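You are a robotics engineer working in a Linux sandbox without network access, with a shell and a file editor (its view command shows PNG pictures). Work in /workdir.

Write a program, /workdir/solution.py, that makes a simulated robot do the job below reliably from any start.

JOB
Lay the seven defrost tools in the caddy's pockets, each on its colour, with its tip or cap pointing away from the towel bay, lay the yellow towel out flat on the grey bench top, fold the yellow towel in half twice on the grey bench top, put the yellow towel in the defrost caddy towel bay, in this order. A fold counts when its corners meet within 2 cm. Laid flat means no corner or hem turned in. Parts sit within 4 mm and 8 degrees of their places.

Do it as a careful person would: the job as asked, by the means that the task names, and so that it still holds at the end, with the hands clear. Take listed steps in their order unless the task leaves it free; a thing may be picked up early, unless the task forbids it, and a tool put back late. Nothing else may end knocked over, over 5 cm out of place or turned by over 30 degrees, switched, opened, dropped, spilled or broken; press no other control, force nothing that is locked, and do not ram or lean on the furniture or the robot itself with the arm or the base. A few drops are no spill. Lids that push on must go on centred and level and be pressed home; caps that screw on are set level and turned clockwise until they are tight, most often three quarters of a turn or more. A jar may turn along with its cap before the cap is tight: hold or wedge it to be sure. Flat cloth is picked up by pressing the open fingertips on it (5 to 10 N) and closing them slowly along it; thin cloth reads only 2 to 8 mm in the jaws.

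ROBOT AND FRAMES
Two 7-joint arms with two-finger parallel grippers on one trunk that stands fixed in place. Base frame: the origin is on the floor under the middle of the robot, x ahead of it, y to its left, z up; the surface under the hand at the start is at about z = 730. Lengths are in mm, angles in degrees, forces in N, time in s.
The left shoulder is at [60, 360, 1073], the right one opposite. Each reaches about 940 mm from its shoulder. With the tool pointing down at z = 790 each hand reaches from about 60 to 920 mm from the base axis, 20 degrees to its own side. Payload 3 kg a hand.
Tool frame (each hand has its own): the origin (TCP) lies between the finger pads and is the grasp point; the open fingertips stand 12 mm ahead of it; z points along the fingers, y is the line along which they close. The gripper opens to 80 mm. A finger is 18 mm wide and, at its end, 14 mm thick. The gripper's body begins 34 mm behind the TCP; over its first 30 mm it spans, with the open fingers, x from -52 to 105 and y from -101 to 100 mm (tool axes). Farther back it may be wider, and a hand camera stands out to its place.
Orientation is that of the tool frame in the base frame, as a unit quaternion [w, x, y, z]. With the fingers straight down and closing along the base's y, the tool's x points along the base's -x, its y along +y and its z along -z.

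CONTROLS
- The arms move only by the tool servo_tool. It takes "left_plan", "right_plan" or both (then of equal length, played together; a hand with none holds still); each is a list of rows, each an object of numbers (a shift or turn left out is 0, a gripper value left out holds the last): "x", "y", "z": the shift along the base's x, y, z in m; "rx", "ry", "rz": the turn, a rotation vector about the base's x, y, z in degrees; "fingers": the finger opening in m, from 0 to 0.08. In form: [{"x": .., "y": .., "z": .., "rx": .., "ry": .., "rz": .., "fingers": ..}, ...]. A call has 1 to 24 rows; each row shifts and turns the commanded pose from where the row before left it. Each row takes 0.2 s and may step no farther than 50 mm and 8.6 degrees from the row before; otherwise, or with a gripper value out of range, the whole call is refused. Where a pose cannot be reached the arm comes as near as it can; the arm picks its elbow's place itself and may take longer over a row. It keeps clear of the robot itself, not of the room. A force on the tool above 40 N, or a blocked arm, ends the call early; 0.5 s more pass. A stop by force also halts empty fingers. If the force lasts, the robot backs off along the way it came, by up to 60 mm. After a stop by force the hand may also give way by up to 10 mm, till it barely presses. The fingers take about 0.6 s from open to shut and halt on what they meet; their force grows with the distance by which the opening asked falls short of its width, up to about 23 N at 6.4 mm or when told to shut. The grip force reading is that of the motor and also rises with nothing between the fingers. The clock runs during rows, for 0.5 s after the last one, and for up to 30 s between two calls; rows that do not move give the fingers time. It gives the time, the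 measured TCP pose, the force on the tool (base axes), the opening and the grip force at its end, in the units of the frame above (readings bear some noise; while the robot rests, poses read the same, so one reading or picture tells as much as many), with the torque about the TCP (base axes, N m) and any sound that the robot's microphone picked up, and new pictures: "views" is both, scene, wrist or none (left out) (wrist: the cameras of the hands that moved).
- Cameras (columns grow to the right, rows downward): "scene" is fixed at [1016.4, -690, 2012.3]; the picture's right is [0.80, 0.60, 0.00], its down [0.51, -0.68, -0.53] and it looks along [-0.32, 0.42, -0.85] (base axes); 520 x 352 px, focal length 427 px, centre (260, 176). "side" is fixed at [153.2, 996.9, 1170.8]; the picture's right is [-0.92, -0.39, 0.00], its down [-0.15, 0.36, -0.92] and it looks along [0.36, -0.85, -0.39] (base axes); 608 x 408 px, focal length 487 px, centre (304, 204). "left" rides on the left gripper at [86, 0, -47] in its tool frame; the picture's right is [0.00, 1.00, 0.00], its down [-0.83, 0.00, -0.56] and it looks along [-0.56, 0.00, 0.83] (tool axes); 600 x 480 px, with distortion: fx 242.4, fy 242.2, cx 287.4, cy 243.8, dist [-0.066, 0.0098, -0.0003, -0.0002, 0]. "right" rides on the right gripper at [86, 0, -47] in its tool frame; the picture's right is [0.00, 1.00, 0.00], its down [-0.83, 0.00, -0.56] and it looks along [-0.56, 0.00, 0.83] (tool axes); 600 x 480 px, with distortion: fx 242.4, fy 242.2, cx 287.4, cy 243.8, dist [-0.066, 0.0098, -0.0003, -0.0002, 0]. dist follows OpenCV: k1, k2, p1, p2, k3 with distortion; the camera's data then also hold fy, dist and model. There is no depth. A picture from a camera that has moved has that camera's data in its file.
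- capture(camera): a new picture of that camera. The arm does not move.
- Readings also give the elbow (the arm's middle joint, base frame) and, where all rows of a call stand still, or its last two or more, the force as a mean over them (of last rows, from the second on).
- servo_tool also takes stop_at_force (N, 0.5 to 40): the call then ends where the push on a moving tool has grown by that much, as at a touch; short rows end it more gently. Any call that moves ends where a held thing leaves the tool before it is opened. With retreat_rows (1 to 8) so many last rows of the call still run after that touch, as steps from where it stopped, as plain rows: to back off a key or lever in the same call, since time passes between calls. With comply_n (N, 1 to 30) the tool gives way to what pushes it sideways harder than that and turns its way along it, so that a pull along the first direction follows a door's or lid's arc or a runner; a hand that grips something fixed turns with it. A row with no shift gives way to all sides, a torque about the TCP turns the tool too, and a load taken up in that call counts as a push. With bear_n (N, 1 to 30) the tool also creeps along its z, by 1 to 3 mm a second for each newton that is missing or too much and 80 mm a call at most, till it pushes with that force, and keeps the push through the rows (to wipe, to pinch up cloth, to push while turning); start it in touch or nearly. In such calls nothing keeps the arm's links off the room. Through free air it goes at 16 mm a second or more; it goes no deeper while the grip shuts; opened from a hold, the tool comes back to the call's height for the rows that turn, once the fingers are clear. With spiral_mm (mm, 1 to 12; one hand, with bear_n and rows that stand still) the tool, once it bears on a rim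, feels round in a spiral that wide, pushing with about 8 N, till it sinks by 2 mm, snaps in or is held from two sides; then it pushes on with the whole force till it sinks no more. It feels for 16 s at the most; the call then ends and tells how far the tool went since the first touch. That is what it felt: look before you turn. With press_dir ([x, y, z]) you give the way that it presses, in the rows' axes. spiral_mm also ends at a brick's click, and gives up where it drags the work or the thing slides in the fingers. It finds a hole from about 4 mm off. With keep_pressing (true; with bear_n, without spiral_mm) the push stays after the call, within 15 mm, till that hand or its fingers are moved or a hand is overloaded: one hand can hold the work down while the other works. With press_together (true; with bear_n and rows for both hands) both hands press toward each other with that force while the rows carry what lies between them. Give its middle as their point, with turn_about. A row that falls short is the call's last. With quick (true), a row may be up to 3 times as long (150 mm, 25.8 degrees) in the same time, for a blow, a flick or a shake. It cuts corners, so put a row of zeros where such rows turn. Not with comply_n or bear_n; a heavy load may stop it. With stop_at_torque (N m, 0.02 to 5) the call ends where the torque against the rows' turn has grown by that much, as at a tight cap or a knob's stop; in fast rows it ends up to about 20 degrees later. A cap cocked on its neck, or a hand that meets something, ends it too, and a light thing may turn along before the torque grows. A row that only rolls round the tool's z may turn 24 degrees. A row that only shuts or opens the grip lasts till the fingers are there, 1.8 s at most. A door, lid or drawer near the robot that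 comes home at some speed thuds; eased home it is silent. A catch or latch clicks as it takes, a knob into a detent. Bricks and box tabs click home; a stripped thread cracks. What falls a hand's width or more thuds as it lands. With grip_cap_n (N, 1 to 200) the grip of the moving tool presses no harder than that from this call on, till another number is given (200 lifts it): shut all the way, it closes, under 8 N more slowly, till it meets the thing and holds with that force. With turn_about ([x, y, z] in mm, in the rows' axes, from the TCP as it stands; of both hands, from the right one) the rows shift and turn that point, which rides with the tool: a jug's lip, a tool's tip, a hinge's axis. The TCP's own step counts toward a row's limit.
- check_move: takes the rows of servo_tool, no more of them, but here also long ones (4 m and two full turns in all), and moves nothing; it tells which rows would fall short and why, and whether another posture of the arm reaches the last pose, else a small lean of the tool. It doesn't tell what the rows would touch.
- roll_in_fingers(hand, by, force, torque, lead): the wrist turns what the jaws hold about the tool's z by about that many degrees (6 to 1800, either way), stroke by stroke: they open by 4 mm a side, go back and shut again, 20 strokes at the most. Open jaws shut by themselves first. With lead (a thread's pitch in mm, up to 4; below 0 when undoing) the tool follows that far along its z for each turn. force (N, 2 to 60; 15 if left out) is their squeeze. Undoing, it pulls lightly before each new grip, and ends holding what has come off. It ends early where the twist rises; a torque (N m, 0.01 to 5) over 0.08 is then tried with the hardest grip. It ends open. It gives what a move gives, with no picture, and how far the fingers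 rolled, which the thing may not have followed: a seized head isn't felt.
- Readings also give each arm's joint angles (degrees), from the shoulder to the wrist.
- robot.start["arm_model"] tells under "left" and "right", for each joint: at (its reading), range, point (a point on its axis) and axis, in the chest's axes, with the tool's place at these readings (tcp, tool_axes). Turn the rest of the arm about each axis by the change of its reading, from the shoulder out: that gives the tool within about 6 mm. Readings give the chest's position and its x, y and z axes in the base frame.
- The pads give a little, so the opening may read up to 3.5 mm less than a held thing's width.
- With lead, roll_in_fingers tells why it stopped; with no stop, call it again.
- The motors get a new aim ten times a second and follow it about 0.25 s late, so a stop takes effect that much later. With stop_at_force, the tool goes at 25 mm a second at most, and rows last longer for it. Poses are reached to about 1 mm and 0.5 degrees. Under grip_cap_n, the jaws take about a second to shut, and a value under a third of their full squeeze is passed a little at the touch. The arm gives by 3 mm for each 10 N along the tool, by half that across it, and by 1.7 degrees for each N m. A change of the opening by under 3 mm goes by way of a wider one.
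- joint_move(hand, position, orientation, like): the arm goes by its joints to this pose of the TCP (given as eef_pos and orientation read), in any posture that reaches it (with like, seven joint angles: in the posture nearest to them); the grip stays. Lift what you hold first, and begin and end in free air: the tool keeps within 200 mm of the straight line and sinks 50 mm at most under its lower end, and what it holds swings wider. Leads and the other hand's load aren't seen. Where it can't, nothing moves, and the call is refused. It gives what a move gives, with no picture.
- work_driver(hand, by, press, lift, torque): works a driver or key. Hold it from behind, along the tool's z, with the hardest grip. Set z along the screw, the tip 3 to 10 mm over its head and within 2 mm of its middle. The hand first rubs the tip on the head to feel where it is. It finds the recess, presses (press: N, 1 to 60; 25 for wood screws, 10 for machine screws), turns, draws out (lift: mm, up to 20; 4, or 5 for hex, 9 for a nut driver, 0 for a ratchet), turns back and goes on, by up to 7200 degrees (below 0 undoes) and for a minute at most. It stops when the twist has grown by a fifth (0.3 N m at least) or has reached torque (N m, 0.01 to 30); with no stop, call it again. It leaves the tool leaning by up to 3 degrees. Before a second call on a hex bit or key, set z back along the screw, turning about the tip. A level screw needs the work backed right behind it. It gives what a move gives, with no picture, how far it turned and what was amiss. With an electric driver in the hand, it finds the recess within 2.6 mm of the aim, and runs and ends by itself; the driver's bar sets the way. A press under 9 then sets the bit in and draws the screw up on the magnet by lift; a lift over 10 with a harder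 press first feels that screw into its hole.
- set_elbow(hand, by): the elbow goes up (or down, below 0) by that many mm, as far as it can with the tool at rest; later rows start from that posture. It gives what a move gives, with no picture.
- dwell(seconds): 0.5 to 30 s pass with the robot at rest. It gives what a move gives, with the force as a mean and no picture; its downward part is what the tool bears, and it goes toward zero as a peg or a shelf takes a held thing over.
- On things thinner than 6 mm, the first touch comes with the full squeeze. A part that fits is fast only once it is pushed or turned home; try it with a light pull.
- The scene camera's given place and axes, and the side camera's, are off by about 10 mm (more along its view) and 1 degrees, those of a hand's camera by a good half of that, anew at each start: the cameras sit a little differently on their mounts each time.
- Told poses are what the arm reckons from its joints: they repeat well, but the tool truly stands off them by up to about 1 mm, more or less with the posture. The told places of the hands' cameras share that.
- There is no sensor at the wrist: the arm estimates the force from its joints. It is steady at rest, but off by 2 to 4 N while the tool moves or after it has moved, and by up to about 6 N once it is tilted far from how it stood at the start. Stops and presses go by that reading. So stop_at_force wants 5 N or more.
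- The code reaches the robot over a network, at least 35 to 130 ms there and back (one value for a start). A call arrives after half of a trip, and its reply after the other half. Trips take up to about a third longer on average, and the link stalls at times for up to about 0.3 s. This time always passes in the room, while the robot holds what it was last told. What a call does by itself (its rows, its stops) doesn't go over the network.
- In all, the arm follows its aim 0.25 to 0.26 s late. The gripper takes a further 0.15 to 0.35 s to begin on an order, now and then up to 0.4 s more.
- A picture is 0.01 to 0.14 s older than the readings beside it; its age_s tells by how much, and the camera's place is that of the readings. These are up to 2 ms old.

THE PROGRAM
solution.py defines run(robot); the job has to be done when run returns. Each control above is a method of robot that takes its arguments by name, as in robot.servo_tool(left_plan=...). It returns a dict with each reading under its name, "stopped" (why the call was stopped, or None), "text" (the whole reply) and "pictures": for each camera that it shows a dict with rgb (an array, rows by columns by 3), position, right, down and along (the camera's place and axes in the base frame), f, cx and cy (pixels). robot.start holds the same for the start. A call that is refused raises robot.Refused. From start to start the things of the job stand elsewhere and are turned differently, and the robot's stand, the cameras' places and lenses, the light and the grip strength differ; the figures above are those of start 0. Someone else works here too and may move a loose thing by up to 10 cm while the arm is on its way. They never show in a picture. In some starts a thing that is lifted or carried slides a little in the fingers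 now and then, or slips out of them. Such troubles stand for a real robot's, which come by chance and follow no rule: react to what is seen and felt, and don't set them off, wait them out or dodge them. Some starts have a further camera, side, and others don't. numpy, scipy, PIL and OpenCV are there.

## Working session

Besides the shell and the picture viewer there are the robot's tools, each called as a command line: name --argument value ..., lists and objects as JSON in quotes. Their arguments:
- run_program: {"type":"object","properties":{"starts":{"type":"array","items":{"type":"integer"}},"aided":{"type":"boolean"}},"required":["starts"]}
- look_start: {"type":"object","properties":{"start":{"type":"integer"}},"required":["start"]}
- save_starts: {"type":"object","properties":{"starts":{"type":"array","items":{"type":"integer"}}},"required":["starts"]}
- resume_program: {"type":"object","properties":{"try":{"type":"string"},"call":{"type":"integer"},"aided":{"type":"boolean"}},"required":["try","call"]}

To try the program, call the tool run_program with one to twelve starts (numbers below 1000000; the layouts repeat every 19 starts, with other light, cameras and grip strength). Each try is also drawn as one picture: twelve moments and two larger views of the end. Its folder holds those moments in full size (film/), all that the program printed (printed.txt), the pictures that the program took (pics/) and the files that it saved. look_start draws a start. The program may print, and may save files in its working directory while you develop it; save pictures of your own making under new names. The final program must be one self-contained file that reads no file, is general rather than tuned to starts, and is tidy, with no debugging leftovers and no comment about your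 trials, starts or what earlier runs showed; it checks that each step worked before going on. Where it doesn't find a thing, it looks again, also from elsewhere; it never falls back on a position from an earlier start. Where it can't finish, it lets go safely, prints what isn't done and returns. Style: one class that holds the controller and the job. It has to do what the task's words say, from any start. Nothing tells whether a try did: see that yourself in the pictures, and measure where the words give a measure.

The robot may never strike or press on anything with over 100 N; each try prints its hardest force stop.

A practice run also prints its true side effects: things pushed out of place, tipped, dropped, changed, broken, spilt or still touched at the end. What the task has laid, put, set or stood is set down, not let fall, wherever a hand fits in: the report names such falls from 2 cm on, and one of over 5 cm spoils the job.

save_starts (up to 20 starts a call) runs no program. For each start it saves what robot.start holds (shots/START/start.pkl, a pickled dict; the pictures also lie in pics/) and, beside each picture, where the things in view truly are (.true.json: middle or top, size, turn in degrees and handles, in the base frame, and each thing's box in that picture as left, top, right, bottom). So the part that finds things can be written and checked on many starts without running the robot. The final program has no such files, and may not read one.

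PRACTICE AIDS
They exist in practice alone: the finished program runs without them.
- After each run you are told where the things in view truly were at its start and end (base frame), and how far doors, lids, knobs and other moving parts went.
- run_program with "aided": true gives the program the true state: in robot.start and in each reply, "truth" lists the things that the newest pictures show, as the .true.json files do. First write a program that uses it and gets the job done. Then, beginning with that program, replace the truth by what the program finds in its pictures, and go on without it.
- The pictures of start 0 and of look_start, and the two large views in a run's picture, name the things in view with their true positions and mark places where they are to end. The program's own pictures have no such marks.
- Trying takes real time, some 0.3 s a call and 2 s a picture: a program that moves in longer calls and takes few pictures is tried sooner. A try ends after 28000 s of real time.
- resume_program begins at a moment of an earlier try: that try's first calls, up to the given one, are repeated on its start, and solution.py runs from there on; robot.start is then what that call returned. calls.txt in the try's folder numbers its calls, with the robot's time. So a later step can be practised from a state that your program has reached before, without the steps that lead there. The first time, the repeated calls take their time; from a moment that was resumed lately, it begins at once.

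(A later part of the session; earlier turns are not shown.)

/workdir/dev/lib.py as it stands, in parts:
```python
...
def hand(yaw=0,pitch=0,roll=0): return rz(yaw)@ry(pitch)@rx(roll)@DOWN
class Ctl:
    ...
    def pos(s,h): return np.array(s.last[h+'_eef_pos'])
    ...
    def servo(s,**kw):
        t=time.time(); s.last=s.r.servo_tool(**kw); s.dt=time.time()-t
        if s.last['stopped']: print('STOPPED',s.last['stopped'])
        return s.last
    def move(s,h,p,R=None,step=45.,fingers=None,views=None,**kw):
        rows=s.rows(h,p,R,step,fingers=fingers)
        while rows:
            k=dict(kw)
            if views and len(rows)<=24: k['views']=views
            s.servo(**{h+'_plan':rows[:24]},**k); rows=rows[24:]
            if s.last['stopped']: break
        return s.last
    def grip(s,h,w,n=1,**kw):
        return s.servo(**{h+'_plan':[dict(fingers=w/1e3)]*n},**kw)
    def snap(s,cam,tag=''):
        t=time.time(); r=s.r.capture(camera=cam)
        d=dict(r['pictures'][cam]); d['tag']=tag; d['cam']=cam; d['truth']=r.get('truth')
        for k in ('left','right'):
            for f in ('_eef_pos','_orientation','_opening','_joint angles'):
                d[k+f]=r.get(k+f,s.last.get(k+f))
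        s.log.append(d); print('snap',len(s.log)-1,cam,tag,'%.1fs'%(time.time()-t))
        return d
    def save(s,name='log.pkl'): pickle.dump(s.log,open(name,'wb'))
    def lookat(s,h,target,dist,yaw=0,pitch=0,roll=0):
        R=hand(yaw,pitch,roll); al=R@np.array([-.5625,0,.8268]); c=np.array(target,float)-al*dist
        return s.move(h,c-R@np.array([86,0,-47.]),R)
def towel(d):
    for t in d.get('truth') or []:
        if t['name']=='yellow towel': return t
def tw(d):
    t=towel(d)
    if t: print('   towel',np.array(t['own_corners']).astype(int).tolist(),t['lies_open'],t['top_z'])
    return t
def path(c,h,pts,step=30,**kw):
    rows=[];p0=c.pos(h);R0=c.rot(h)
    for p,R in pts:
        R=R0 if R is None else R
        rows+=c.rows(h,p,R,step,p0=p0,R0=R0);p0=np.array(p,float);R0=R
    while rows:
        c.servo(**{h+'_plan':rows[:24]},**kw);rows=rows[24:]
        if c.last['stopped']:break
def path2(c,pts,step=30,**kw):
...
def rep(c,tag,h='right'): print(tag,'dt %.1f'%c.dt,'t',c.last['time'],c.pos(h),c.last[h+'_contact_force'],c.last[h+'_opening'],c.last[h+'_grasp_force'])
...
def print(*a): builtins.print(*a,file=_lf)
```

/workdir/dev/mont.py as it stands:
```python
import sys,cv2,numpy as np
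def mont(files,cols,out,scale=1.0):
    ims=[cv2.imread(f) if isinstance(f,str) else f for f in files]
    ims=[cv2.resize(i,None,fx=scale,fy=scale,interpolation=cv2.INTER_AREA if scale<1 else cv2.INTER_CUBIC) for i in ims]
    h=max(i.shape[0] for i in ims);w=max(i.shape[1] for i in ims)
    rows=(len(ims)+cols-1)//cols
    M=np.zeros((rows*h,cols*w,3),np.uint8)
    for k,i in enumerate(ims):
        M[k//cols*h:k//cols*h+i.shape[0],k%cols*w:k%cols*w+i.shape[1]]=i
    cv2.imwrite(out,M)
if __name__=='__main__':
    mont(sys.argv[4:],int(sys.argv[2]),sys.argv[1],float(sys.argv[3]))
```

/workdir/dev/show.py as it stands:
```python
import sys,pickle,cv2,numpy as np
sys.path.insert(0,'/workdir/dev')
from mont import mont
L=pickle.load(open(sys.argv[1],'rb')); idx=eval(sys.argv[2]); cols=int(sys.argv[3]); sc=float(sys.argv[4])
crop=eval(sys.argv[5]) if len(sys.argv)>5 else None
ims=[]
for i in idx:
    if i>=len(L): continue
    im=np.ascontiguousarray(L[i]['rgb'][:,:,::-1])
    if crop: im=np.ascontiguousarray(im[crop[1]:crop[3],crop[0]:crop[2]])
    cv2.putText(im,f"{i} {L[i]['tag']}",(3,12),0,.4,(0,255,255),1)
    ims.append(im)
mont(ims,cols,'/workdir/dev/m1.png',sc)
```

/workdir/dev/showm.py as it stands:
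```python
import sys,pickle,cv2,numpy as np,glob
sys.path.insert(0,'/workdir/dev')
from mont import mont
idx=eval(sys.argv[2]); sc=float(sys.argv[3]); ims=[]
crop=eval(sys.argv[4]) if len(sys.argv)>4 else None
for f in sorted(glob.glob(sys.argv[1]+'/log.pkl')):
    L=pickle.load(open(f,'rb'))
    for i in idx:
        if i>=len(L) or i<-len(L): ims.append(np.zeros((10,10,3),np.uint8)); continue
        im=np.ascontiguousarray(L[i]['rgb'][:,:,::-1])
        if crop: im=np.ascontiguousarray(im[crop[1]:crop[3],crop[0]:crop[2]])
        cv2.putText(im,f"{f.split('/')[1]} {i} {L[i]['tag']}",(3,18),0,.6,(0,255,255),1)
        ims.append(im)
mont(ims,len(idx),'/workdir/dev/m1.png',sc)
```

View /workdir/dev/m1.png

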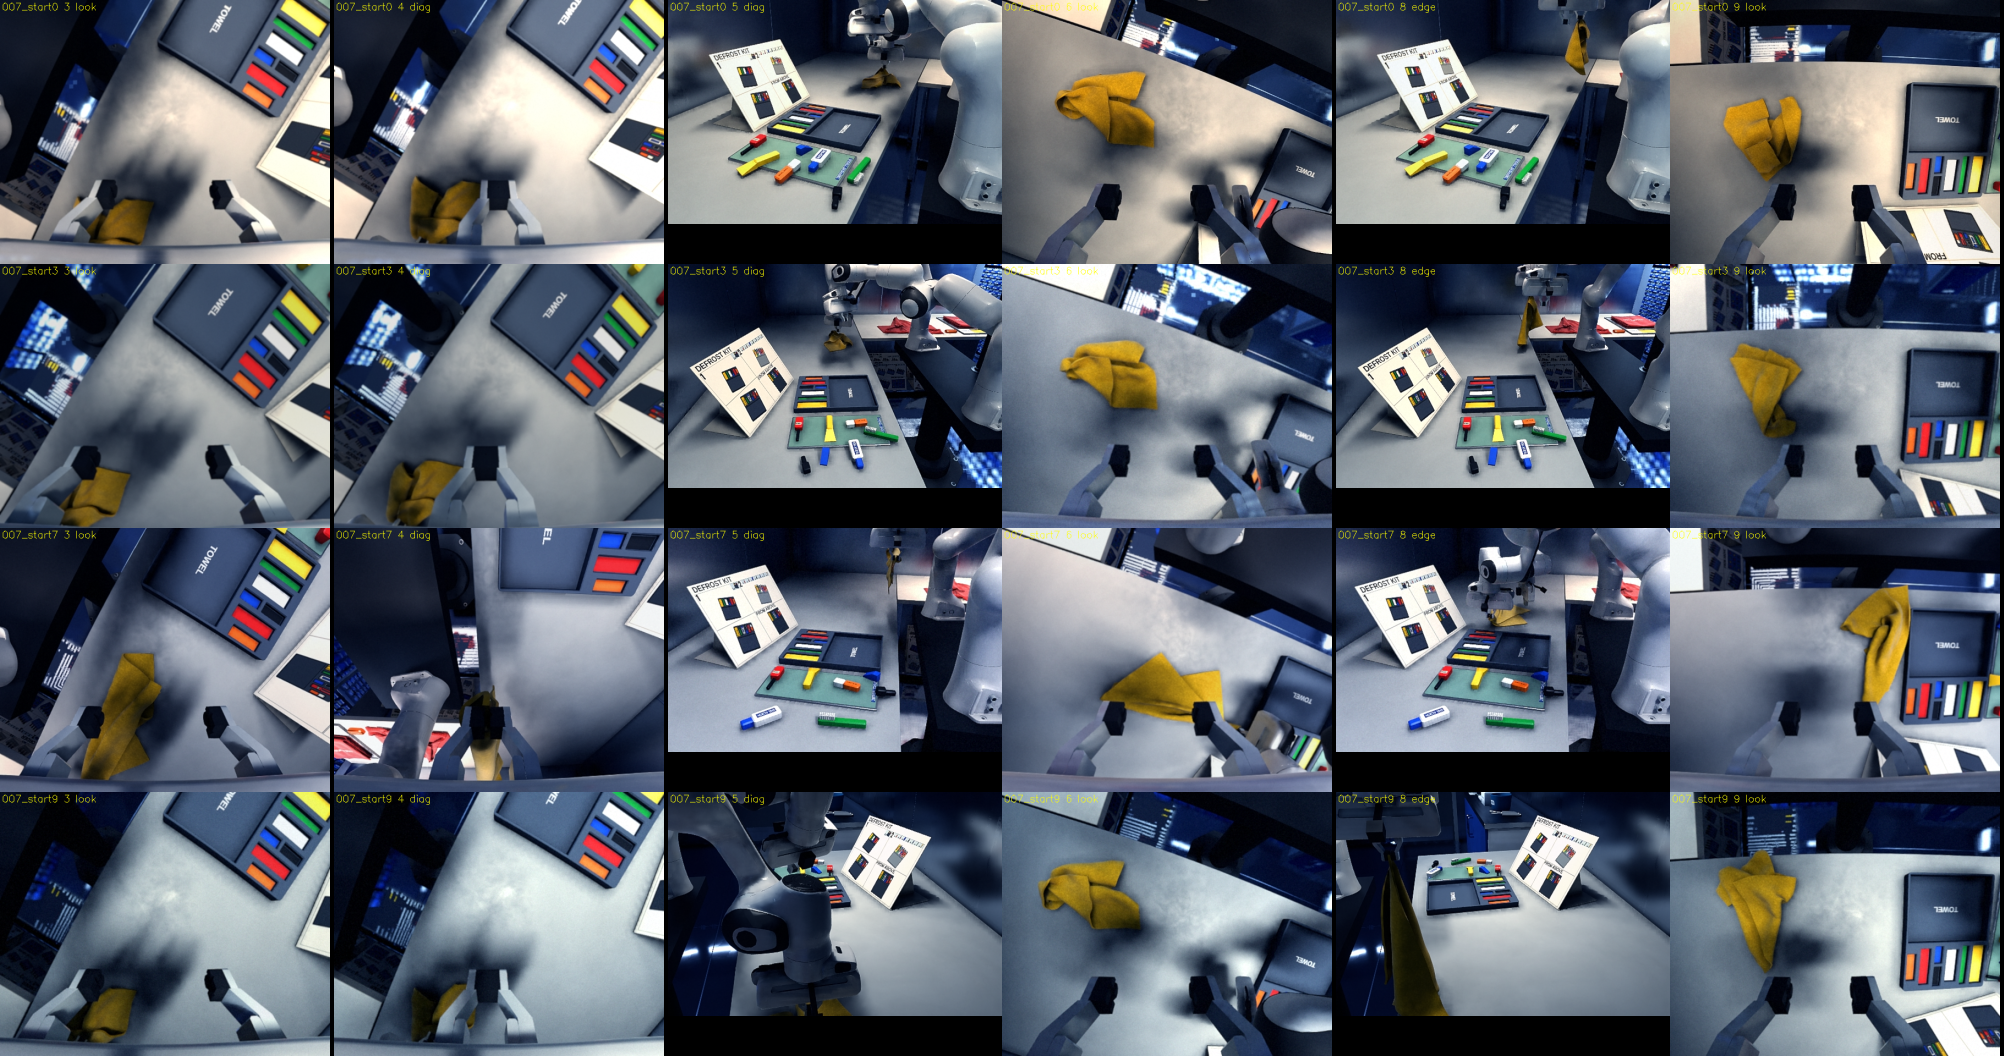

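```bash
cd /workdir; grep -v snap runs/007_start7/log.txt | tail -17; tail -3 runs/006_start3/calls.txt; cat > solution.py <<'E'
import sys,os,time
sys.path.insert(0,'/workdir/dev')
from lib import *
def run(robot):
    c=Ctl(robot); t0=time.time()
    def unit(v): v=np.array(v,float); v[2]=0; return v/np.linalg.norm(v)
    def ang(v): return np.degrees(np.arctan2(v[1],v[0]))
    def near(a,b): return b+(a-b+90)%180-90
    h='right'
    t=towel(c.snap('right','look'))
    # (inset along bisector, width, closing dir relative to bisector, rows, force)
    for inset,w,rel,n,F in [(30,40,90,2,7),(30,40,90,1,7),(30,30,90,4,7),(30,50,90,2,7),(30,40,90,2,10),(15,50,0,2,7),(35,50,0,2,7),(25,50,45,2,7),(25,70,45,3,7)]:
        oc=np.array(t['own_corners']); p=oc[1]; u=unit(unit(oc[0]-p)+unit(oc[2]-p)); g=p+u*inset
        yaw=near(ang(u)+rel-90,0)
        c.move(h,[g[0],g[1],800],hand(yaw),fingers=w)
        c.move(h,[g[0],g[1],749],hand(yaw),step=25)
        c.servo(**{h+'_plan':[{}]*2},bear_n=F)
        c.servo(**{h+'_plan':[dict(fingers=x/1e3) for x in np.linspace(w,0,n+1)[1:]]},bear_n=F); rep(c,str((inset,w,rel,n,F)),h)
        c.move(h,[g[0],g[1],775],hand(yaw),step=15); rep(c,'  lift',h); d=c.snap(h,str((inset,w,rel,n,F))); print('   corner-tcp',np.array(towel(d)['own_corners'][1])-c.pos(h),p)
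        c.move(h,[g[0],g[1],752],hand(yaw),step=15); c.grip(h,40); c.move(h,[g[0],g[1],830]); t=towel(c.snap(h,'after'))
    c.save(); print(time.time()-t0,time.strftime('%X'))
E
```

```text
bear dt 2.4 t 29.6 [ 375.5 -347.6  748.8] [0.3, -0.5, 3.6] 30.5 0.1
pinch dt 4.4 t 31.1 [ 375.3 -348.   748.2] [-2.7, 0.4, 5.6] 2.6 28.0
   towel [[461, -23, 1224], [411, 5, 857], [394, -75, 784], [483, -76, 1023]] 0.09 1239.0
laid dt 16.5 t 41.8 [ 430.6 -535.4  788.8] [-0.1, 1.7, 0.3] 2.5 27.9
   towel [[465, -506, 770], [470, -191, 757], [416, -137, 737], [555, -401, 733]] 0.41 781.0
bear dt 3.9 t 48.6 [ 418.2 -162.4  746.1] [0.0, -0.5, 3.8] 30.2 0.0
pinch dt 7.4 t 50.9 [ 419.1 -163.   745.8] [0.2, 1.7, 6.2] 4.1 28.9
   towel [[324, -475, 1035], [299, -207, 872], [289, -43, 1054], [282, -386, 878]] 0.18 1054.0
diag dt 9.9 t 54.1 [ 289.7 -505.  1059.4] [-0.6, 3.0, -0.3] 2.6 27.7
   towel [[617, -451, 733], [425, -186, 733], [580, -43, 774], [435, -370, 734]] 0.46 774.0
bear dt 1.8 t 68.5 [ 457.5 -361.2  747.5] [-0.7, 0.4, 1.0] 29.9 0.0
pinch dt 5.5 t 71.1 [ 457.5 -361.3  746.1] [-0.9, 0.6, 6.7] 0.0 22.0
STOPPED stopped in row 3 (right hand): the held thing left the tool; the commanded pose is now the measured one
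   towel [[620, -445, 733], [425, -174, 733], [578, -46, 800], [428, -364, 734]] 0.48 800.0
edge dt 3.9 t 72.1 [ 456.8 -361.5  774.3] [-2.4, -0.6, 1.1] 0.0 21.3
   towel [[374, -174, 733], [429, -141, 733], [622, -109, 733], [244, -21, 743]] 0.36 788.0
286.3811266422272 10:27:34
33 58.2 s servo_tool
34 61.2 s servo_tool
35 61.4 s capture
```

resume_program --try "006_start3" --call 35 --aided true

```text
start 3: the program ran to its end; ended at 188 s after 91 calls; force stops 0; side effects: none; picture: runs/008_start3/film.png
truly, at the start (base frame, mm): frost scraper middle [665.0, 415.0, 748.0], turned 0.0 degrees; seal brush middle [488.0, 460.0, 753.0], turned -112.0 degrees; de-icer spray middle [583.0, 536.0, 745.0], turned 7.0 degrees; drain bung middle [745.0, 564.0, 741.0], turned -163.0 degrees; door wedge middle [684.0, 539.0, 742.0], turned -11.0 degrees; probe thermometer middle [778.0, 415.0, 748.0], turned 0.0 degrees; seal wax stick middle [565.0, 396.0, 748.0], turned -84.0 degrees; yellow towel middle [786.0, -356.0, 759.0], its own corners [[733.0, -265.0, 736.0], [789.0, -380.0, 733.0], [832.0, -476.0, 733.0], [734.0, -309.0, 770.0]], 20% lying open; grey bench top top [825.0, -275.0, 730.0], turned -90.0 degrees; defrost caddy towel bay top [563.0, 170.0, 734.0], turned -90.0 degrees; tool board middle [635.0, 415.0, 734.0], turned -90.0 degrees; defrost caddy middle [635.0, 170.0, 742.0], turned -90.0 degrees
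truly, at the end (base frame, mm): frost scraper middle [665.0, 415.0, 748.0], turned 0.0 degrees; seal brush middle [488.0, 460.0, 753.0], turned -112.0 degrees; de-icer spray middle [583.0, 536.0, 745.0], turned 7.0 degrees; drain bung middle [745.0, 564.0, 741.0], turned -163.0 degrees; door wedge middle [684.0, 539.0, 742.0], turned -11.0 degrees; probe thermometer middle [778.0, 415.0, 748.0], turned 0.0 degrees; seal wax stick middle [565.0, 396.0, 748.0], turned -84.0 degrees; yellow towel middle [530.0, -530.0, 735.0], its own corners [[546.0, -785.0, 733.0], [378.0, -447.0, 694.0], [594.0, -297.0, 733.0], [415.0, -569.0, 739.0]], 62% lying open; grey bench top top [825.0, -275.0, 730.0], turned -90.0 degrees; defrost caddy towel bay top [563.0, 170.0, 734.0], turned -90.0 degrees; defrost caddy middle [635.0, 170.0, 742.0], turned -90.0 degrees; tool board middle [635.0, 415.0, 734.0], turned -90.0 degrees
```

```bash
cd /workdir; ls runs; grep -v snap runs/008_*/log.txt;  python3 dev/show.py runs/008_*/log.pkl "range(1,19)" 6 0.7 "(60,100,520,480)"
```

```text
002_start6
003_start0
004_start1
005_start1
006_start0
006_start2
006_start3
006_start4
007_start0
007_start3
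007_start7
007_start9
008_start3
(30, 40, 90, 2, 7) dt 13.0 t 72.3 [ 479.9 -460.   746.5] [0.9, -1.5, 6.8] 4.3 12.7
  lift dt 2.9 t 73.3 [ 479.1 -459.8  771.8] [1.8, 0.3, -0.7] 3.9 10.6
   corner-tcp [-27.1  -0.2 -26.8] [ 453. -447.  734.]
(30, 40, 90, 1, 7) dt 6.6 t 82.5 [ 476.5 -459.2  745.9] [2.5, -1.5, 6.1] 3.8 43.5
  lift dt 4.1 t 83.5 [ 474.4 -459.6  771.7] [2.3, 0.6, -0.8] 3.6 44.4
   corner-tcp [-27.4  12.6  -6.7] [ 449. -446.  734.]
(30, 30, 90, 4, 7) dt 7.0 t 93.4 [ 472.7 -456.7  746.4] [1.4, -0.2, 6.5] 3.2 44.0
  lift dt 2.5 t 94.5 [ 471.  -455.9  772.1] [2.9, -0.4, -0.6] 3.2 44.3
   corner-tcp [-24.   -2.1 -28.1] [ 445. -443.  733.]
(30, 50, 90, 2, 7) dt 21.0 t 109.4 [ 468.  -454.3  745.8] [-0.2, 0.5, 7.5] 6.2 8.2
  lift dt 3.9 t 110.5 [ 466.9 -454.3  772.8] [1.8, 0.1, -0.6] 6.2 8.2
   corner-tcp [-15.9   6.3  10.2] [ 441. -441.  733.]
(30, 40, 90, 2, 10) dt 6.4 t 119.3 [ 466.1 -454.7  745.8] [2.2, -1.0, 7.4] 4.2 30.3
  lift dt 3.2 t 120.3 [ 464.1 -454.   772.1] [0.9, -0.5, -0.4] 4.2 30.0
   corner-tcp [-26.1  11.    3.9] [ 438. -442.  748.]
(15, 50, 0, 2, 7) dt 24.9 t 139.6 [ 444.7 -443.1  745.7] [2.4, -1.7, 6.9] 6.0 6.4
  lift dt 3.2 t 140.7 [ 442.4 -443.8  771.6] [1.9, -0.8, -1.2] 5.6 4.2
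   corner-tcp [-2.4  0.8 -9.6] [ 430. -437.  735.]
(35, 50, 0, 2, 7) dt 8.4 t 151.1 [ 448.7 -444.4  746.2] [2.0, 1.4, 7.6] 5.1 31.2
  lift dt 3.7 t 152.1 [ 446.6 -444.5  772.6] [2.0, -0.9, -0.5] 4.9 31.2
   corner-tcp [-11.6  -3.5 -27.6] [ 416. -430.  733.]
(25, 50, 45, 2, 7) dt 13.7 t 168.2 [ 422.  -432.8  745.7] [3.2, 1.2, 7.0] 8.5 17.5
  lift dt 2.9 t 169.2 [ 420.1 -433.7  771.3] [0.5, 0.0, -1.1] 8.5 17.3
   corner-tcp [ -9.1  13.7 -11.3] [ 398. -424.  733.]
(25, 70, 45, 3, 7) dt 20.7 t 182.9 [ 405.  -443.6  747.1] [0.5, -0.9, 7.4] 5.2 11.9
  lift dt 4.2 t 183.9 [ 404.6 -442.3  772.9] [2.0, -1.1, -0.7] 5.1 11.6
   corner-tcp [-14.6  17.3 -25.9] [ 381. -435.  715.]
310.63559198379517 10:36:56
```

View /workdir/dev/m1.png

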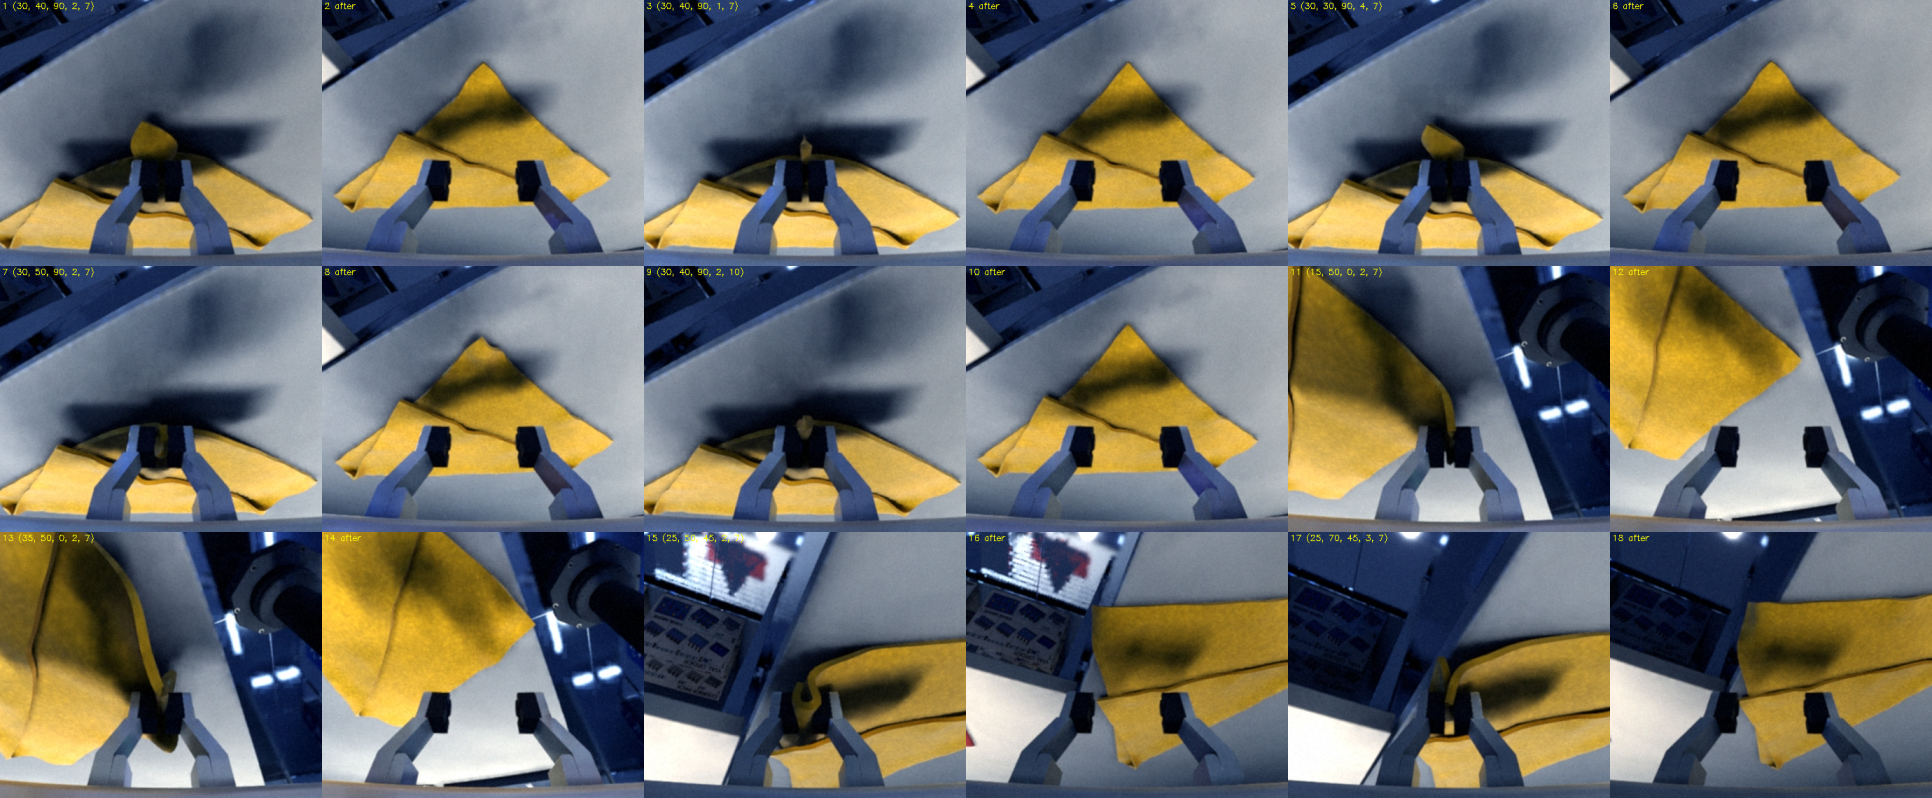

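```bash
cd /workdir; cat >> dev/lib.py <<'E'
def unit(v): v=np.array(v,float); v[2]=0; return v/np.linalg.norm(v)
def ang(v): return np.degrees(np.arctan2(v[1],v[0]))
def near(a,b): return b+(a-b+90)%180-90
def press(c,hs,F=7):
    for _ in range(4):
        c.servo(**{h+'_plan':[{}]*3 for h in hs},bear_n=F)
        if all(c.last[h+'_contact_force'][2]>F-2.5 for h in hs): break
def pinch(c,h,g,yaw,w,z0=749,high=840):
    for k in range(3):
        c.move(h,[g[0],g[1],high],hand(yaw),fingers=w)
        c.move(h,[g[0],g[1],z0],hand(yaw),step=25)
        press(c,[h]); rep(c,'bear',h)
        c.servo(**{h+'_plan':[dict(fingers=x/1e3) for x in (w*.5,0)]},bear_n=7); rep(c,'pinch',h)
        c.move(h,c.pos(h)+[0,0,20],step=10,fingers=0); rep(c,'lift',h)
        if c.last[h+'_opening']>1.2: return True
        w+=10
def look(c,h,x,y,yaw=0,d=400):
    c.lookat(h,[x,y,730],d,yaw,28); return tw(c.snap(h,'look'))
E
cat > solution.py <<'E'
import sys,os,time
sys.path.insert(0,'/workdir/dev')
from lib import *
def run(robot):
    c=Ctl(robot); t0=time.time()
    T={t['name']:t for t in robot.start['truth']}
    t=towel(robot.start); cen=np.array(t['centre']); cad=np.array(T['defrost caddy towel bay']['top'])+[72,0,0]
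    xe=cad[0]-225; y0=cad[1]-135
    X=xe+170; ys=y0-40
    oc=np.array(t['own_corners']); i=0; p=oc[i]; u=unit(np.array(t['centre'])-p)
    for k in range(3):
        pinch(c,'right',p+u*30,near(ang(u),45),44,high=880)
        q=c.pos('right')
        path(c,'right',[([q[0],q[1],900],None),([X,ys-60,1250],hand(90)),([X,ys+10,1240],hand(90)),([X,ys-470,790],None)]); rep(c,'laid')
        t=look(c,'left',X,y0-200,-80,330)
        oc=np.array(t['own_corners']); d=np.linalg.norm(oc-c.pos('right'),axis=1); j=np.argmax(d); p=oc[j]; u=unit(np.array(t['centre'])-p); print('length',d)
        if d[j]>425 and d.min()<50: break
        c.grip('right',50); c.move('right',c.pos('right')+[0,0,100]); c.move('left',[450,250,1000],hand(-45))
    i=(j+2)%4
    pinch(c,'left',p+u*30,near(ang(u),-90),44)
    S=435; yl=y0-50; xa=xe+290
    path2(c,[(c.pos('left')+[0,0,60],None,c.pos('right')+[0,30,30],None),([xa,yl,1010],hand(-90),[xa,yl-S,1010],hand(90))]); t=tw(c.snap('left','diag')); c.snap('side','diag');rep(c,'diag')
    path2(c,[([xe+30,yl,765],None,[xe+30,yl-S,765],None)])
    c.grip('right',50); c.move('right',c.pos('right')+[0,0,100])
    t=look(c,'right',xe+180,yl-330,20)
    oc=np.array(t['own_corners']); k=min([(i+1)%4,(i+3)%4],key=lambda k:oc[k,1]); p=oc[k]
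    u=unit(unit(oc[i]-p)+unit(oc[j]-p))
    pinch(c,'right',p+u*30,near(ang(u),0),44)
    S=355
    path2(c,[(c.pos('left')+[0,0,60],None,c.pos('right')+[0,0,60],None),([xe+30,yl,1080],hand(-135),[xe+30,yl-S,1080],hand(-45))]); t=tw(c.snap('left','edge')); c.snap('side','edge');rep(c,'edge')
    path2(c,[([xe+0,yl,1030],None,[xe+0,yl-S,1030],None),([xe+310,yl,755],None,[xe+310,yl-S,755],None)])
    c.servo(left_plan=[dict(fingers=.04)],right_plan=[dict(fingers=.04)])
    path2(c,[(c.pos('left')+[0,0,100],None,c.pos('right')+[0,0,100],None),([xe+200,yl+250,950],hand(-45),c.pos('right')+[0,0,150],None)])
    t=look(c,'right',xe+200,yl-180,0)
    c.save(); print(time.time()-t0,time.strftime('%X'))
E
```

```text
(no output)
```

run_program --starts '[0,3,7,9,12,18]' --aided true

```text
start 0: the program ran to its end; ended at 144 s after 62 calls; force stops 0; side effects: none; picture: runs/009_start0/film.png
truly, at the start (base frame, mm): frost scraper middle [599.0, 486.0, 748.0], turned -26.0 degrees; seal brush middle [326.0, 402.0, 739.0], turned 167.0 degrees; de-icer spray middle [448.0, 415.0, 749.0], turned 0.0 degrees; drain bung middle [346.0, 532.0, 741.0], turned 14.0 degrees; door wedge middle [517.0, 375.0, 750.0], turned 163.0 degrees; probe thermometer middle [678.0, 415.0, 748.0], turned 0.0 degrees; seal wax stick middle [502.0, 492.0, 748.0], turned 165.0 degrees; yellow towel middle [744.0, -425.0, 758.0], its own corners [[692.0, -334.0, 736.0], [745.0, -450.0, 733.0], [787.0, -548.0, 733.0], [691.0, -367.0, 760.0]], 19% lying open; grey bench top top [725.0, -275.0, 730.0], turned -90.0 degrees; defrost caddy towel bay top [463.0, 170.0, 734.0], turned -90.0 degrees; defrost caddy middle [535.0, 170.0, 742.0], turned -90.0 degrees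; tool board middle [535.0, 415.0, 734.0], turned -90.0 degrees
truly, at the end (base frame, mm): frost scraper middle [599.0, 486.0, 748.0], turned -26.0 degrees; seal brush middle [326.0, 402.0, 739.0], turned 167.0 degrees; de-icer spray middle [448.0, 415.0, 749.0], turned 0.0 degrees; drain bung middle [346.0, 532.0, 741.0], turned 14.0 degrees; door wedge middle [517.0, 375.0, 750.0], turned 163.0 degrees; probe thermometer middle [678.0, 415.0, 748.0], turned 0.0 degrees; seal wax stick middle [502.0, 492.0, 748.0], turned 165.0 degrees; yellow towel middle [562.0, -243.0, 738.0], its own corners [[478.0, -321.0, 733.0], [639.0, -4.0, 733.0], [414.0, -169.0, 733.0], [550.0, -371.0, 768.0]], 60% lying open; grey bench top top [725.0, -275.0, 730.0], turned -90.0 degrees; defrost caddy towel bay top [463.0, 170.0, 734.0], turned -90.0 degrees; defrost caddy middle [535.0, 170.0, 742.0], turned -90.0 degrees; tool board middle [535.0, 415.0, 734.0], turned -90.0 degrees; leaflet middle [843.0, 115.0, 863.0], turned -90.0 degrees

start 3: the program ran to its end; ended at 161 s after 81 calls; force stops 0; side effects: none; picture: runs/009_start3/film.png
truly, at the start (base frame, mm): frost scraper middle [665.0, 415.0, 748.0], turned 0.0 degrees; seal brush middle [488.0, 460.0, 753.0], turned -112.0 degrees; de-icer spray middle [583.0, 536.0, 745.0], turned 7.0 degrees; drain bung middle [745.0, 564.0, 741.0], turned -163.0 degrees; door wedge middle [684.0, 539.0, 742.0], turned -11.0 degrees; probe thermometer middle [778.0, 415.0, 748.0], turned 0.0 degrees; seal wax stick middle [565.0, 396.0, 748.0], turned -84.0 degrees; yellow towel middle [786.0, -356.0, 759.0], its own corners [[733.0, -265.0, 736.0], [789.0, -380.0, 733.0], [832.0, -476.0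, 733.0], [734.0, -309.0, 770.0]], 20% lying open; grey bench top top [825.0, -275.0, 730.0], turned -90.0 degrees; defrost caddy towel bay top [563.0, 170.0, 734.0], turned -90.0 degrees; tool board middle [635.0, 415.0, 734.0], turned -90.0 degrees; defrost caddy middle [635.0, 170.0, 742.0], turned -90.0 degrees
truly, at the end (base frame, mm): frost scraper middle [665.0, 415.0, 748.0], turned 0.0 degrees; seal brush middle [488.0, 460.0, 753.0], turned -112.0 degrees; de-icer spray middle [583.0, 536.0, 745.0], turned 7.0 degrees; drain bung middle [745.0, 564.0, 741.0], turned -163.0 degrees; door wedge middle [684.0, 539.0, 742.0], turned -11.0 degrees; probe thermometer middle [778.0, 415.0, 748.0], turned 0.0 degrees; seal wax stick middle [565.0, 396.0, 748.0], turned -84.0 degrees; yellow towel middle [569.0, -377.0, 751.0], its own corners [[457.0, -309.0, 733.0], [622.0, -337.0, 733.0], [562.0, -396.0, 732.0], [728.0, -338.0, 750.0]], 26% lying open; grey bench top top [825.0, -275.0, 730.0], turned -90.0 degrees; defrost caddy towel bay top [563.0, 170.0, 734.0], turned -90.0 degrees; defrost caddy middle [635.0, 170.0, 742.0], turned -90.0 degrees; tool board middle [635.0, 415.0, 734.0], turned -90.0 degrees; leaflet middle [985.0, 211.0, 863.0], turned -105.0 degrees

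start 7: the program ran to its end; ended at 155 s after 77 calls; force stops 3, the hardest at 53 N; side effects: none; picture: runs/009_start7/film.png
truly, at the start (base frame, mm): frost scraper middle [521.0, 335.0, 748.0], turned -177.0 degrees; seal brush middle [393.0, 513.0, 745.0], turned -85.0 degrees; de-icer spray middle [594.0, 539.0, 741.0], turned -47.0 degrees; drain bung middle [289.0, 369.0, 745.0], turned 106.0 degrees; door wedge middle [336.0, 295.0, 750.0], turned -117.0 degrees; probe thermometer middle [628.0, 365.0, 748.0], turned 0.0 degrees; seal wax stick middle [404.0, 361.0, 748.0], turned -105.0 degrees; yellow towel middle [686.0, -401.0, 758.0], its own corners [[587.0, -367.0, 736.0], [700.0, -411.0, 733.0], [789.0, -485.0, 733.0], [613.0, -383.0, 753.0]], 21% lying open; grey bench top top [675.0, -325.0, 730.0], turned -90.0 degrees; defrost caddy towel bay top [413.0, 120.0, 734.0], turned -90.0 degrees; defrost caddy middle [485.0, 120.0, 742.0], turned -90.0 degrees; tool board middle [485.0, 365.0, 734.0], turned -90.0 degrees; leaflet middle [833.0, 93.0, 863.0], turned -101.0 degrees
truly, at the end (base frame, mm): frost scraper middle [521.0, 335.0, 748.0], turned -177.0 degrees; seal brush middle [393.0, 513.0, 745.0], turned -85.0 degrees; de-icer spray middle [594.0, 539.0, 741.0], turned -47.0 degrees; drain bung middle [289.0, 369.0, 745.0], turned 106.0 degrees; door wedge middle [336.0, 295.0, 750.0], turned -117.0 degrees; probe thermometer middle [628.0, 365.0, 748.0], turned 0.0 degrees; seal wax stick middle [404.0, 361.0, 748.0], turned -105.0 degrees; yellow towel middle [406.0, -70.0, 747.0], its own corners [[285.0, -164.0, 733.0], [567.0, -24.0, 734.0], [364.0, -24.0, 747.0], [321.0, -113.0, 738.0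]], 34% lying open; grey bench top top [675.0, -325.0, 730.0], turned -90.0 degrees; defrost caddy towel bay top [413.0, 120.0, 734.0], turned -90.0 degrees; defrost caddy middle [485.0, 120.0, 742.0], turned -90.0 degrees; tool board middle [485.0, 365.0, 734.0], turned -90.0 degrees; leaflet middle [833.0, 93.0, 863.0], turned -101.0 degrees

start 9: the program ran to its end; ended at 134 s after 63 calls; force stops 0; side effects: none; picture: runs/009_start9/film.png
truly, at the start (base frame, mm): frost scraper middle [613.0, 471.0, 748.0], turned -3.0 degrees; seal brush middle [580.0, 626.0, 745.0], turned 118.0 degrees; de-icer spray middle [445.0, 479.0, 749.0], turned -35.0 degrees; drain bung middle [443.0, 604.0, 741.0], turned 157.0 degrees; door wedge middle [679.0, 449.0, 750.0], turned -138.0 degrees; probe thermometer middle [742.0, 433.0, 748.0], turned 169.0 degrees; seal wax stick middle [701.0, 593.0, 740.0], turned -108.0 degrees; yellow towel middle [806.0, -319.0, 758.0], its own corners [[748.0, -231.0, 736.0], [811.0, -344.0, 733.0], [863.0, -434.0, 733.0], [748.0, -268.0, 758.0]], 19% lying open; grey bench top top [775.0, -225.0, 730.0], turned -90.0 degrees; defrost caddy towel bay top [513.0, 220.0, 734.0], turned -90.0 degrees; defrost caddy middle [585.0, 220.0, 742.0], turned -90.0 degrees; tool board middle [583.0, 472.0, 734.0], turned -93.0 degrees
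truly, at the end (base frame, mm): frost scraper middle [613.0, 471.0, 748.0], turned -3.0 degrees; seal brush middle [580.0, 626.0, 745.0], turned 118.0 degrees; de-icer spray middle [445.0, 479.0, 749.0], turned -35.0 degrees; drain bung middle [443.0, 604.0, 741.0], turned 157.0 degrees; door wedge middle [679.0, 449.0, 750.0], turned -138.0 degrees; probe thermometer middle [742.0, 433.0, 748.0], turned 169.0 degrees; seal wax stick middle [701.0, 593.0, 740.0], turned -108.0 degrees; yellow towel middle [580.0, -130.0, 735.0], its own corners [[407.0, -301.0, 733.0], [520.0, 68.0, 733.0], [736.0, 39.0, 734.0], [695.0, -339.0, 733.0]], 86% lying open; grey bench top top [775.0, -225.0, 730.0], turned -90.0 degrees; defrost caddy towel bay top [513.0, 220.0, 734.0], turned -90.0 degrees; defrost caddy middle [585.0, 220.0, 742.0], turned -90.0 degrees; tool board middle [583.0, 472.0, 734.0], turned -93.0 degrees; leaflet middle [939.0, 256.0, 863.0], turned -76.0 degrees

start 12: the program ran to its end; ended at 147 s after 82 calls; force stops 1, the hardest at 43 N; side effects: none; picture: runs/009_start12/film.png
truly, at the start (base frame, mm): frost scraper middle [515.0, 365.0, 748.0], turned 0.0 degrees; seal brush middle [305.0, 377.0, 752.0], turned -54.0 degrees; de-icer spray middle [398.0, 365.0, 749.0], turned 0.0 degrees; drain bung middle [624.0, 488.0, 741.0], turned -102.0 degrees; door wedge middle [463.0, 488.0, 742.0], turned -19.0 degrees; probe thermometer middle [628.0, 365.0, 748.0], turned 0.0 degrees; seal wax stick middle [564.0, 315.0, 748.0], turned -4.0 degrees; yellow towel middle [619.0, -425.0, 756.0], its own corners [[542.0, -353.0, 736.0], [623.0, -442.0, 733.0], [680.0, -541.0, 733.0], [560.0, -383.0, 758.0]], 21%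 lying open; grey bench top top [675.0, -325.0, 730.0], turned -90.0 degrees; defrost caddy towel bay top [413.0, 120.0, 734.0], turned -90.0 degrees; defrost caddy middle [485.0, 120.0, 742.0], turned -90.0 degrees; leaflet middle [826.0, 127.0, 863.0], turned -82.0 degrees; tool board middle [485.0, 365.0, 734.0], turned -90.0 degrees
truly, at the end (base frame, mm): frost scraper middle [515.0, 365.0, 748.0], turned 0.0 degrees; seal brush middle [305.0, 377.0, 752.0], turned -54.0 degrees; de-icer spray middle [398.0, 365.0, 749.0], turned 0.0 degrees; drain bung middle [624.0, 488.0, 741.0], turned -102.0 degrees; door wedge middle [463.0, 488.0, 742.0], turned -19.0 degrees; probe thermometer middle [628.0, 365.0, 748.0], turned 0.0 degrees; seal wax stick middle [564.0, 315.0, 748.0], turned -4.0 degrees; yellow towel middle [428.0, -125.0, 747.0], its own corners [[423.0, -15.0, 761.0], [625.0, -189.0, 753.0], [489.0, -279.0, 733.0], [333.0, -21.0, 776.0]], 34% lying open; grey bench top top [675.0, -325.0, 730.0], turned -90.0 degrees; defrost caddy towel bay top [413.0, 120.0, 734.0], turned -90.0 degrees; defrost caddy middle [485.0, 120.0, 742.0], turned -90.0 degrees

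start 18: the program ran to its end; ended at 141 s after 62 calls; force stops 0; side effects: none; picture: runs/009_start18/film.png
truly, at the start (base frame, mm): frost scraper middle [649.0, 404.0, 748.0], turned 73.0 degrees; seal brush middle [331.0, 458.0, 745.0], turned -2.0 degrees; de-icer spray middle [413.0, 455.0, 749.0], turned -141.0 degrees; drain bung middle [659.0, 499.0, 749.0], turned 27.0 degrees; door wedge middle [583.0, 582.0, 742.0], turned -105.0 degrees; probe thermometer middle [412.0, 618.0, 740.0], turned -76.0 degrees; seal wax stick middle [503.0, 465.0, 748.0], turned 0.0 degrees; yellow towel middle [718.0, -285.0, 758.0], its own corners [[677.0, -190.0, 736.0], [720.0, -312.0, 733.0], [732.0, -424.0, 733.0], [674.0, -233.0, 758.0]], 20% lying open; grey bench top top [725.0, -225.0, 730.0], turned -90.0 degrees; defrost caddy towel bay top [463.0, 220.0, 734.0], turned -90.0 degrees; defrost caddy middle [535.0, 220.0, 742.0], turned -90.0 degrees; tool board middle [535.0, 465.0, 734.0], turned -90.0 degrees; leaflet middle [895.0, 169.0, 863.0], turned -103.0 degrees
truly, at the end (base frame, mm): frost scraper middle [649.0, 404.0, 748.0], turned 73.0 degrees; seal brush middle [331.0, 458.0, 745.0], turned -2.0 degrees; de-icer spray middle [413.0, 455.0, 749.0], turned -141.0 degrees; drain bung middle [659.0, 499.0, 749.0], turned 27.0 degrees; door wedge middle [583.0, 582.0, 742.0], turned -105.0 degrees; probe thermometer middle [412.0, 618.0, 740.0], turned -76.0 degrees; seal wax stick middle [503.0, 465.0, 748.0], turned 0.0 degrees; yellow towel middle [584.0, -181.0, 739.0], its own corners [[699.0, -310.0, 734.0], [674.0, 45.0, 733.0], [409.0, -75.0, 733.0], [635.0, -311.0, 751.0]], 63% lying open; grey bench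 top top [725.0, -225.0, 730.0], turned -90.0 degrees; defrost caddy towel bay top [463.0, 220.0, 734.0], turned -90.0 degrees; defrost caddy middle [535.0, 220.0, 742.0], turned -90.0 degrees; tool board middle [535.0, 465.0, 734.0], turned -90.0 degrees; leaflet middle [895.0, 169.0, 863.0], turned -103.0 degrees
```

```bash
cd /workdir; for d in runs/009_*; do echo $d; grep -E "^lift|length|STOP" $d/log.txt | cut -c1-120; tail -2 $d/log.txt; done; python3 dev/showm.py "runs/009_*" "[-7,-5,-4,-3,-2,-1]" 0.5
```

```text
runs/009_start0
lift dt 3.5 t 9.6 [ 706.6 -360.6  767.2] [1.3, -2.0, 0.0] 9.4 22.1
length [ 32.41758782 148.65295153 190.77290164  20.38381711]
lift dt 3.2 t 42.5 [ 561.9 -348.8  762.3] [0.5, 0.2, -0.1] 4.5 22.9
length [361.33577182 229.40911054  31.84870484 248.96533895]
lift dt 4.7 t 76.5 [ 505.5 -147.4  764.9] [-1.2, -1.0, -0.9] 8.0 6.2
length [ 34.24237141 299.92589085 204.73968839  94.17398792]
lift dt 3.2 t 109.7 [ 431.6 -215.6  762.5] [-0.4, 0.7, -0.7] 4.2 2.9
lift dt 2.9 t 129.3 [ 530.7 -187.6  767.6] [0.9, -1.8, 0.0] 4.5 23.1
   towel [[478, -321, 733], [639, -4, 733], [414, -169, 733], [550, -371, 768]] 0.6 768.0
407.1128876209259 11:42:03
runs/009_start12
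lift dt 4.5 t 7.8 [ 563.8 -373.7  767.1] [0.3, -0.5, -1.4] 11.0 21.5
length [ 31.48809299 151.69541852 357.58928955  12.94217911]
lift dt 0.9 t 36.1 [ 440.  -399.2  888.7] [-0.7, 0.0, -0.5] 0.0 17.2
lift dt 1.4 t 45.5 [ 440.  -398.   889.6] [0.8, 0.2, -0.4] 0.0 17.0
lift dt 0.9 t 54.7 [ 440.4 -397.   886.6] [1.5, -0.7, -0.5] 0.0 15.4
STOPPED stopped in row 9 (right hand): the force on the tool passed its limit at 43 N (the readings are from after the s
length [ 28.77846417 168.86088949 381.77008788  33.62439591]
lift dt 5.4 t 78.5 [ 457.4 -201.8  764.3] [0.5, -0.1, -1.3] 6.0 7.3
length [312.98297078 224.56700559  28.32560679 293.86789549]
lift dt 2.8 t 107.2 [ 395.5 -248.1  769.8] [-1.6, -1.0, -0.1] 8.0 8.9
lift dt 3.7 t 138.0 [592.9 -80.7 763. ] [1.2, 0.2, -0.7] 4.4 4.7
   towel [[423, -15, 761], [625, -189, 753], [489, -279, 733], [333, -21, 776]] 0.34 780.0
392.9507386684418 11:41:50
runs/009_start18
lift dt 4.2 t 9.7 [ 688.6 -217.9  765.4] [1.5, -1.2, -2.1] 8.2 32.9
length [ 36.27464679 132.82488472 193.08871018   5.60802996]
lift dt 4.0 t 40.7 [ 553.1 -285.8  762.1] [0.3, -1.1, -1.0] 6.2 10.0
length [303.94598204 191.05852506  29.51203144 242.50929879]
lift dt 4.5 t 69.0 [ 449.8 -155.3  769. ] [-0.4, -0.3, -1.1] 12.2 28.3
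length [ 32.30386974 304.18076862 247.41370213  36.44091108]
lift dt 5.3 t 101.5 [ 450.3 -158.5  763.5] [0.4, -1.3, -3.3] 4.5 3.9
lift dt 3.3 t 124.3 [ 544.7 -134.2  766.8] [-0.2, 0.1, -0.8] 7.8 36.9
   towel [[699, -310, 734], [674, 45, 733], [409, -75, 733], [635, -311, 751]] 0.63 762.0
426.05855679512024 11:42:23
runs/009_start3
lift dt 3.8 t 10.2 [ 747.8 -291.1  768.3] [2.1, 0.0, 0.0] 8.8 41.7
length [ 31.14755207 139.22991776 190.7667948    9.00943949]
lift dt 3.6 t 37.3 [ 658.7 -340.9  760.4] [0.5, -0.8, -0.9] 4.5 44.1
length [319.78631928 194.66918092  28.86329849 221.85736409]
lift dt 3.3 t 66.2 [ 590.7 -190.1  765.5] [1.3, 0.3, -1.2] 4.2 44.4
length [164.70306615 257.83696399 278.84816657  51.35464925]
lift dt 2.0 t 98.3 [ 623.6 -213.1  824.2] [-1.6, -1.6, 0.3] 0.0 34.2
lift dt 1.5 t 108.3 [ 622.  -213.8  800.4] [1.5, -1.7, -1.4] 0.0 30.4
lift dt 2.8 t 118.1 [ 621.1 -214.2  792.2] [-1.0, -2.3, -1.2] 0.0 33.2
lift dt 5.0 t 145.6 [ 518.6 -493.4  765. ] [1.3, 0.0, -1.4] 2.7 44.1
   towel [[457, -309, 733], [622, -337, 733], [562, -396, 732], [728, -338, 750]] 0.26 783.0
406.98554849624634 11:42:04
runs/009_start7
lift dt 4.0 t 7.6 [ 615.  -376.9  768.9] [0.6, 2.0, -1.5] 9.5 27.5
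length [ 30.53031281 146.79952316 344.82328808  12.76322843]
lift dt 2.5 t 37.0 [ 500.4 -219.4  765.4] [-0.3, 1.2, 0.0] 0.0 20.1
lift dt 2.6 t 44.0 [ 501.2 -219.   765. ] [0.2, 0.8, -0.6] 5.9 21.5
length [374.25276218 136.67380876  29.60287148 241.47780436]
lift dt 2.5 t 71.0 [ 421.5 -184.8  767. ] [-0.2, 1.0, -0.5] 4.7 28.3
length [123.59745143 310.88571855 316.27129177  89.94514995]
lift dt 6.2 t 105.7 [ 426.2 -243.3  763.9] [0.2, -2.0, -0.1] 4.3 27.7
STOPPED stopped in row 3 (right hand): the force on the tool passed its limit at 53 N (the readings are from after the s
lift dt 3.1 t 128.0 [ 432.8 -143.2  839.8] [1.0, 1.7, 1.3] 0.0 21.1
STOPPED stopped in row 3 (right hand): the force on the tool passed its limit at 40 N (the readings are from after the s
lift dt 3.1 t 133.9 [ 434.  -144.4  839.8] [0.4, 0.8, 0.1] 0.0 21.1
STOPPED stopped in row 3 (right hand): the force on the tool passed its limit at 40 N (the readings are from after the s
lift dt 2.9 t 139.9 [ 435.3 -143.4  835.8] [-0.2, -0.1, 1.9] 0.0 22.3
   towel [[285, -164, 733], [567, -24, 734], [364, -24, 747], [321, -113, 738]] 0.34 782.0
449.4378082752228 11:42:46
runs/009_start9
lift dt 4.0 t 10.9 [ 764.2 -256.   767.2] [2.7, -3.1, -1.3] 10.8 26.9
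length [ 29.42346003 140.976381   185.05550519   5.01398045]
lift dt 3.2 t 38.1 [ 600.6 -297.2  761.8] [1.5, -1.5, 0.4] 6.3 19.7
length [361.7202372  177.56049673  30.64849099 274.10532647]
lift dt 2.9 t 67.8 [518.5 -98.8 764.6] [1.4, -3.5, 2.7] 4.5 27.2
length [ 28.01678069 291.59619339 358.89850933 219.28232943]
lift dt 5.8 t 100.0 [ 555.5 -101.5  766. ] [0.3, -0.2, 2.2] 4.9 27.0
lift dt 3.6 t 118.1 [693.  -16.7 760.6] [0.3, -2.2, -2.1] 3.1 27.4
   towel [[407, -301, 733], [520, 68, 733], [736, 39, 734], [695, -339, 733]] 0.86 755.0
388.5211262702942 11:41:45
```

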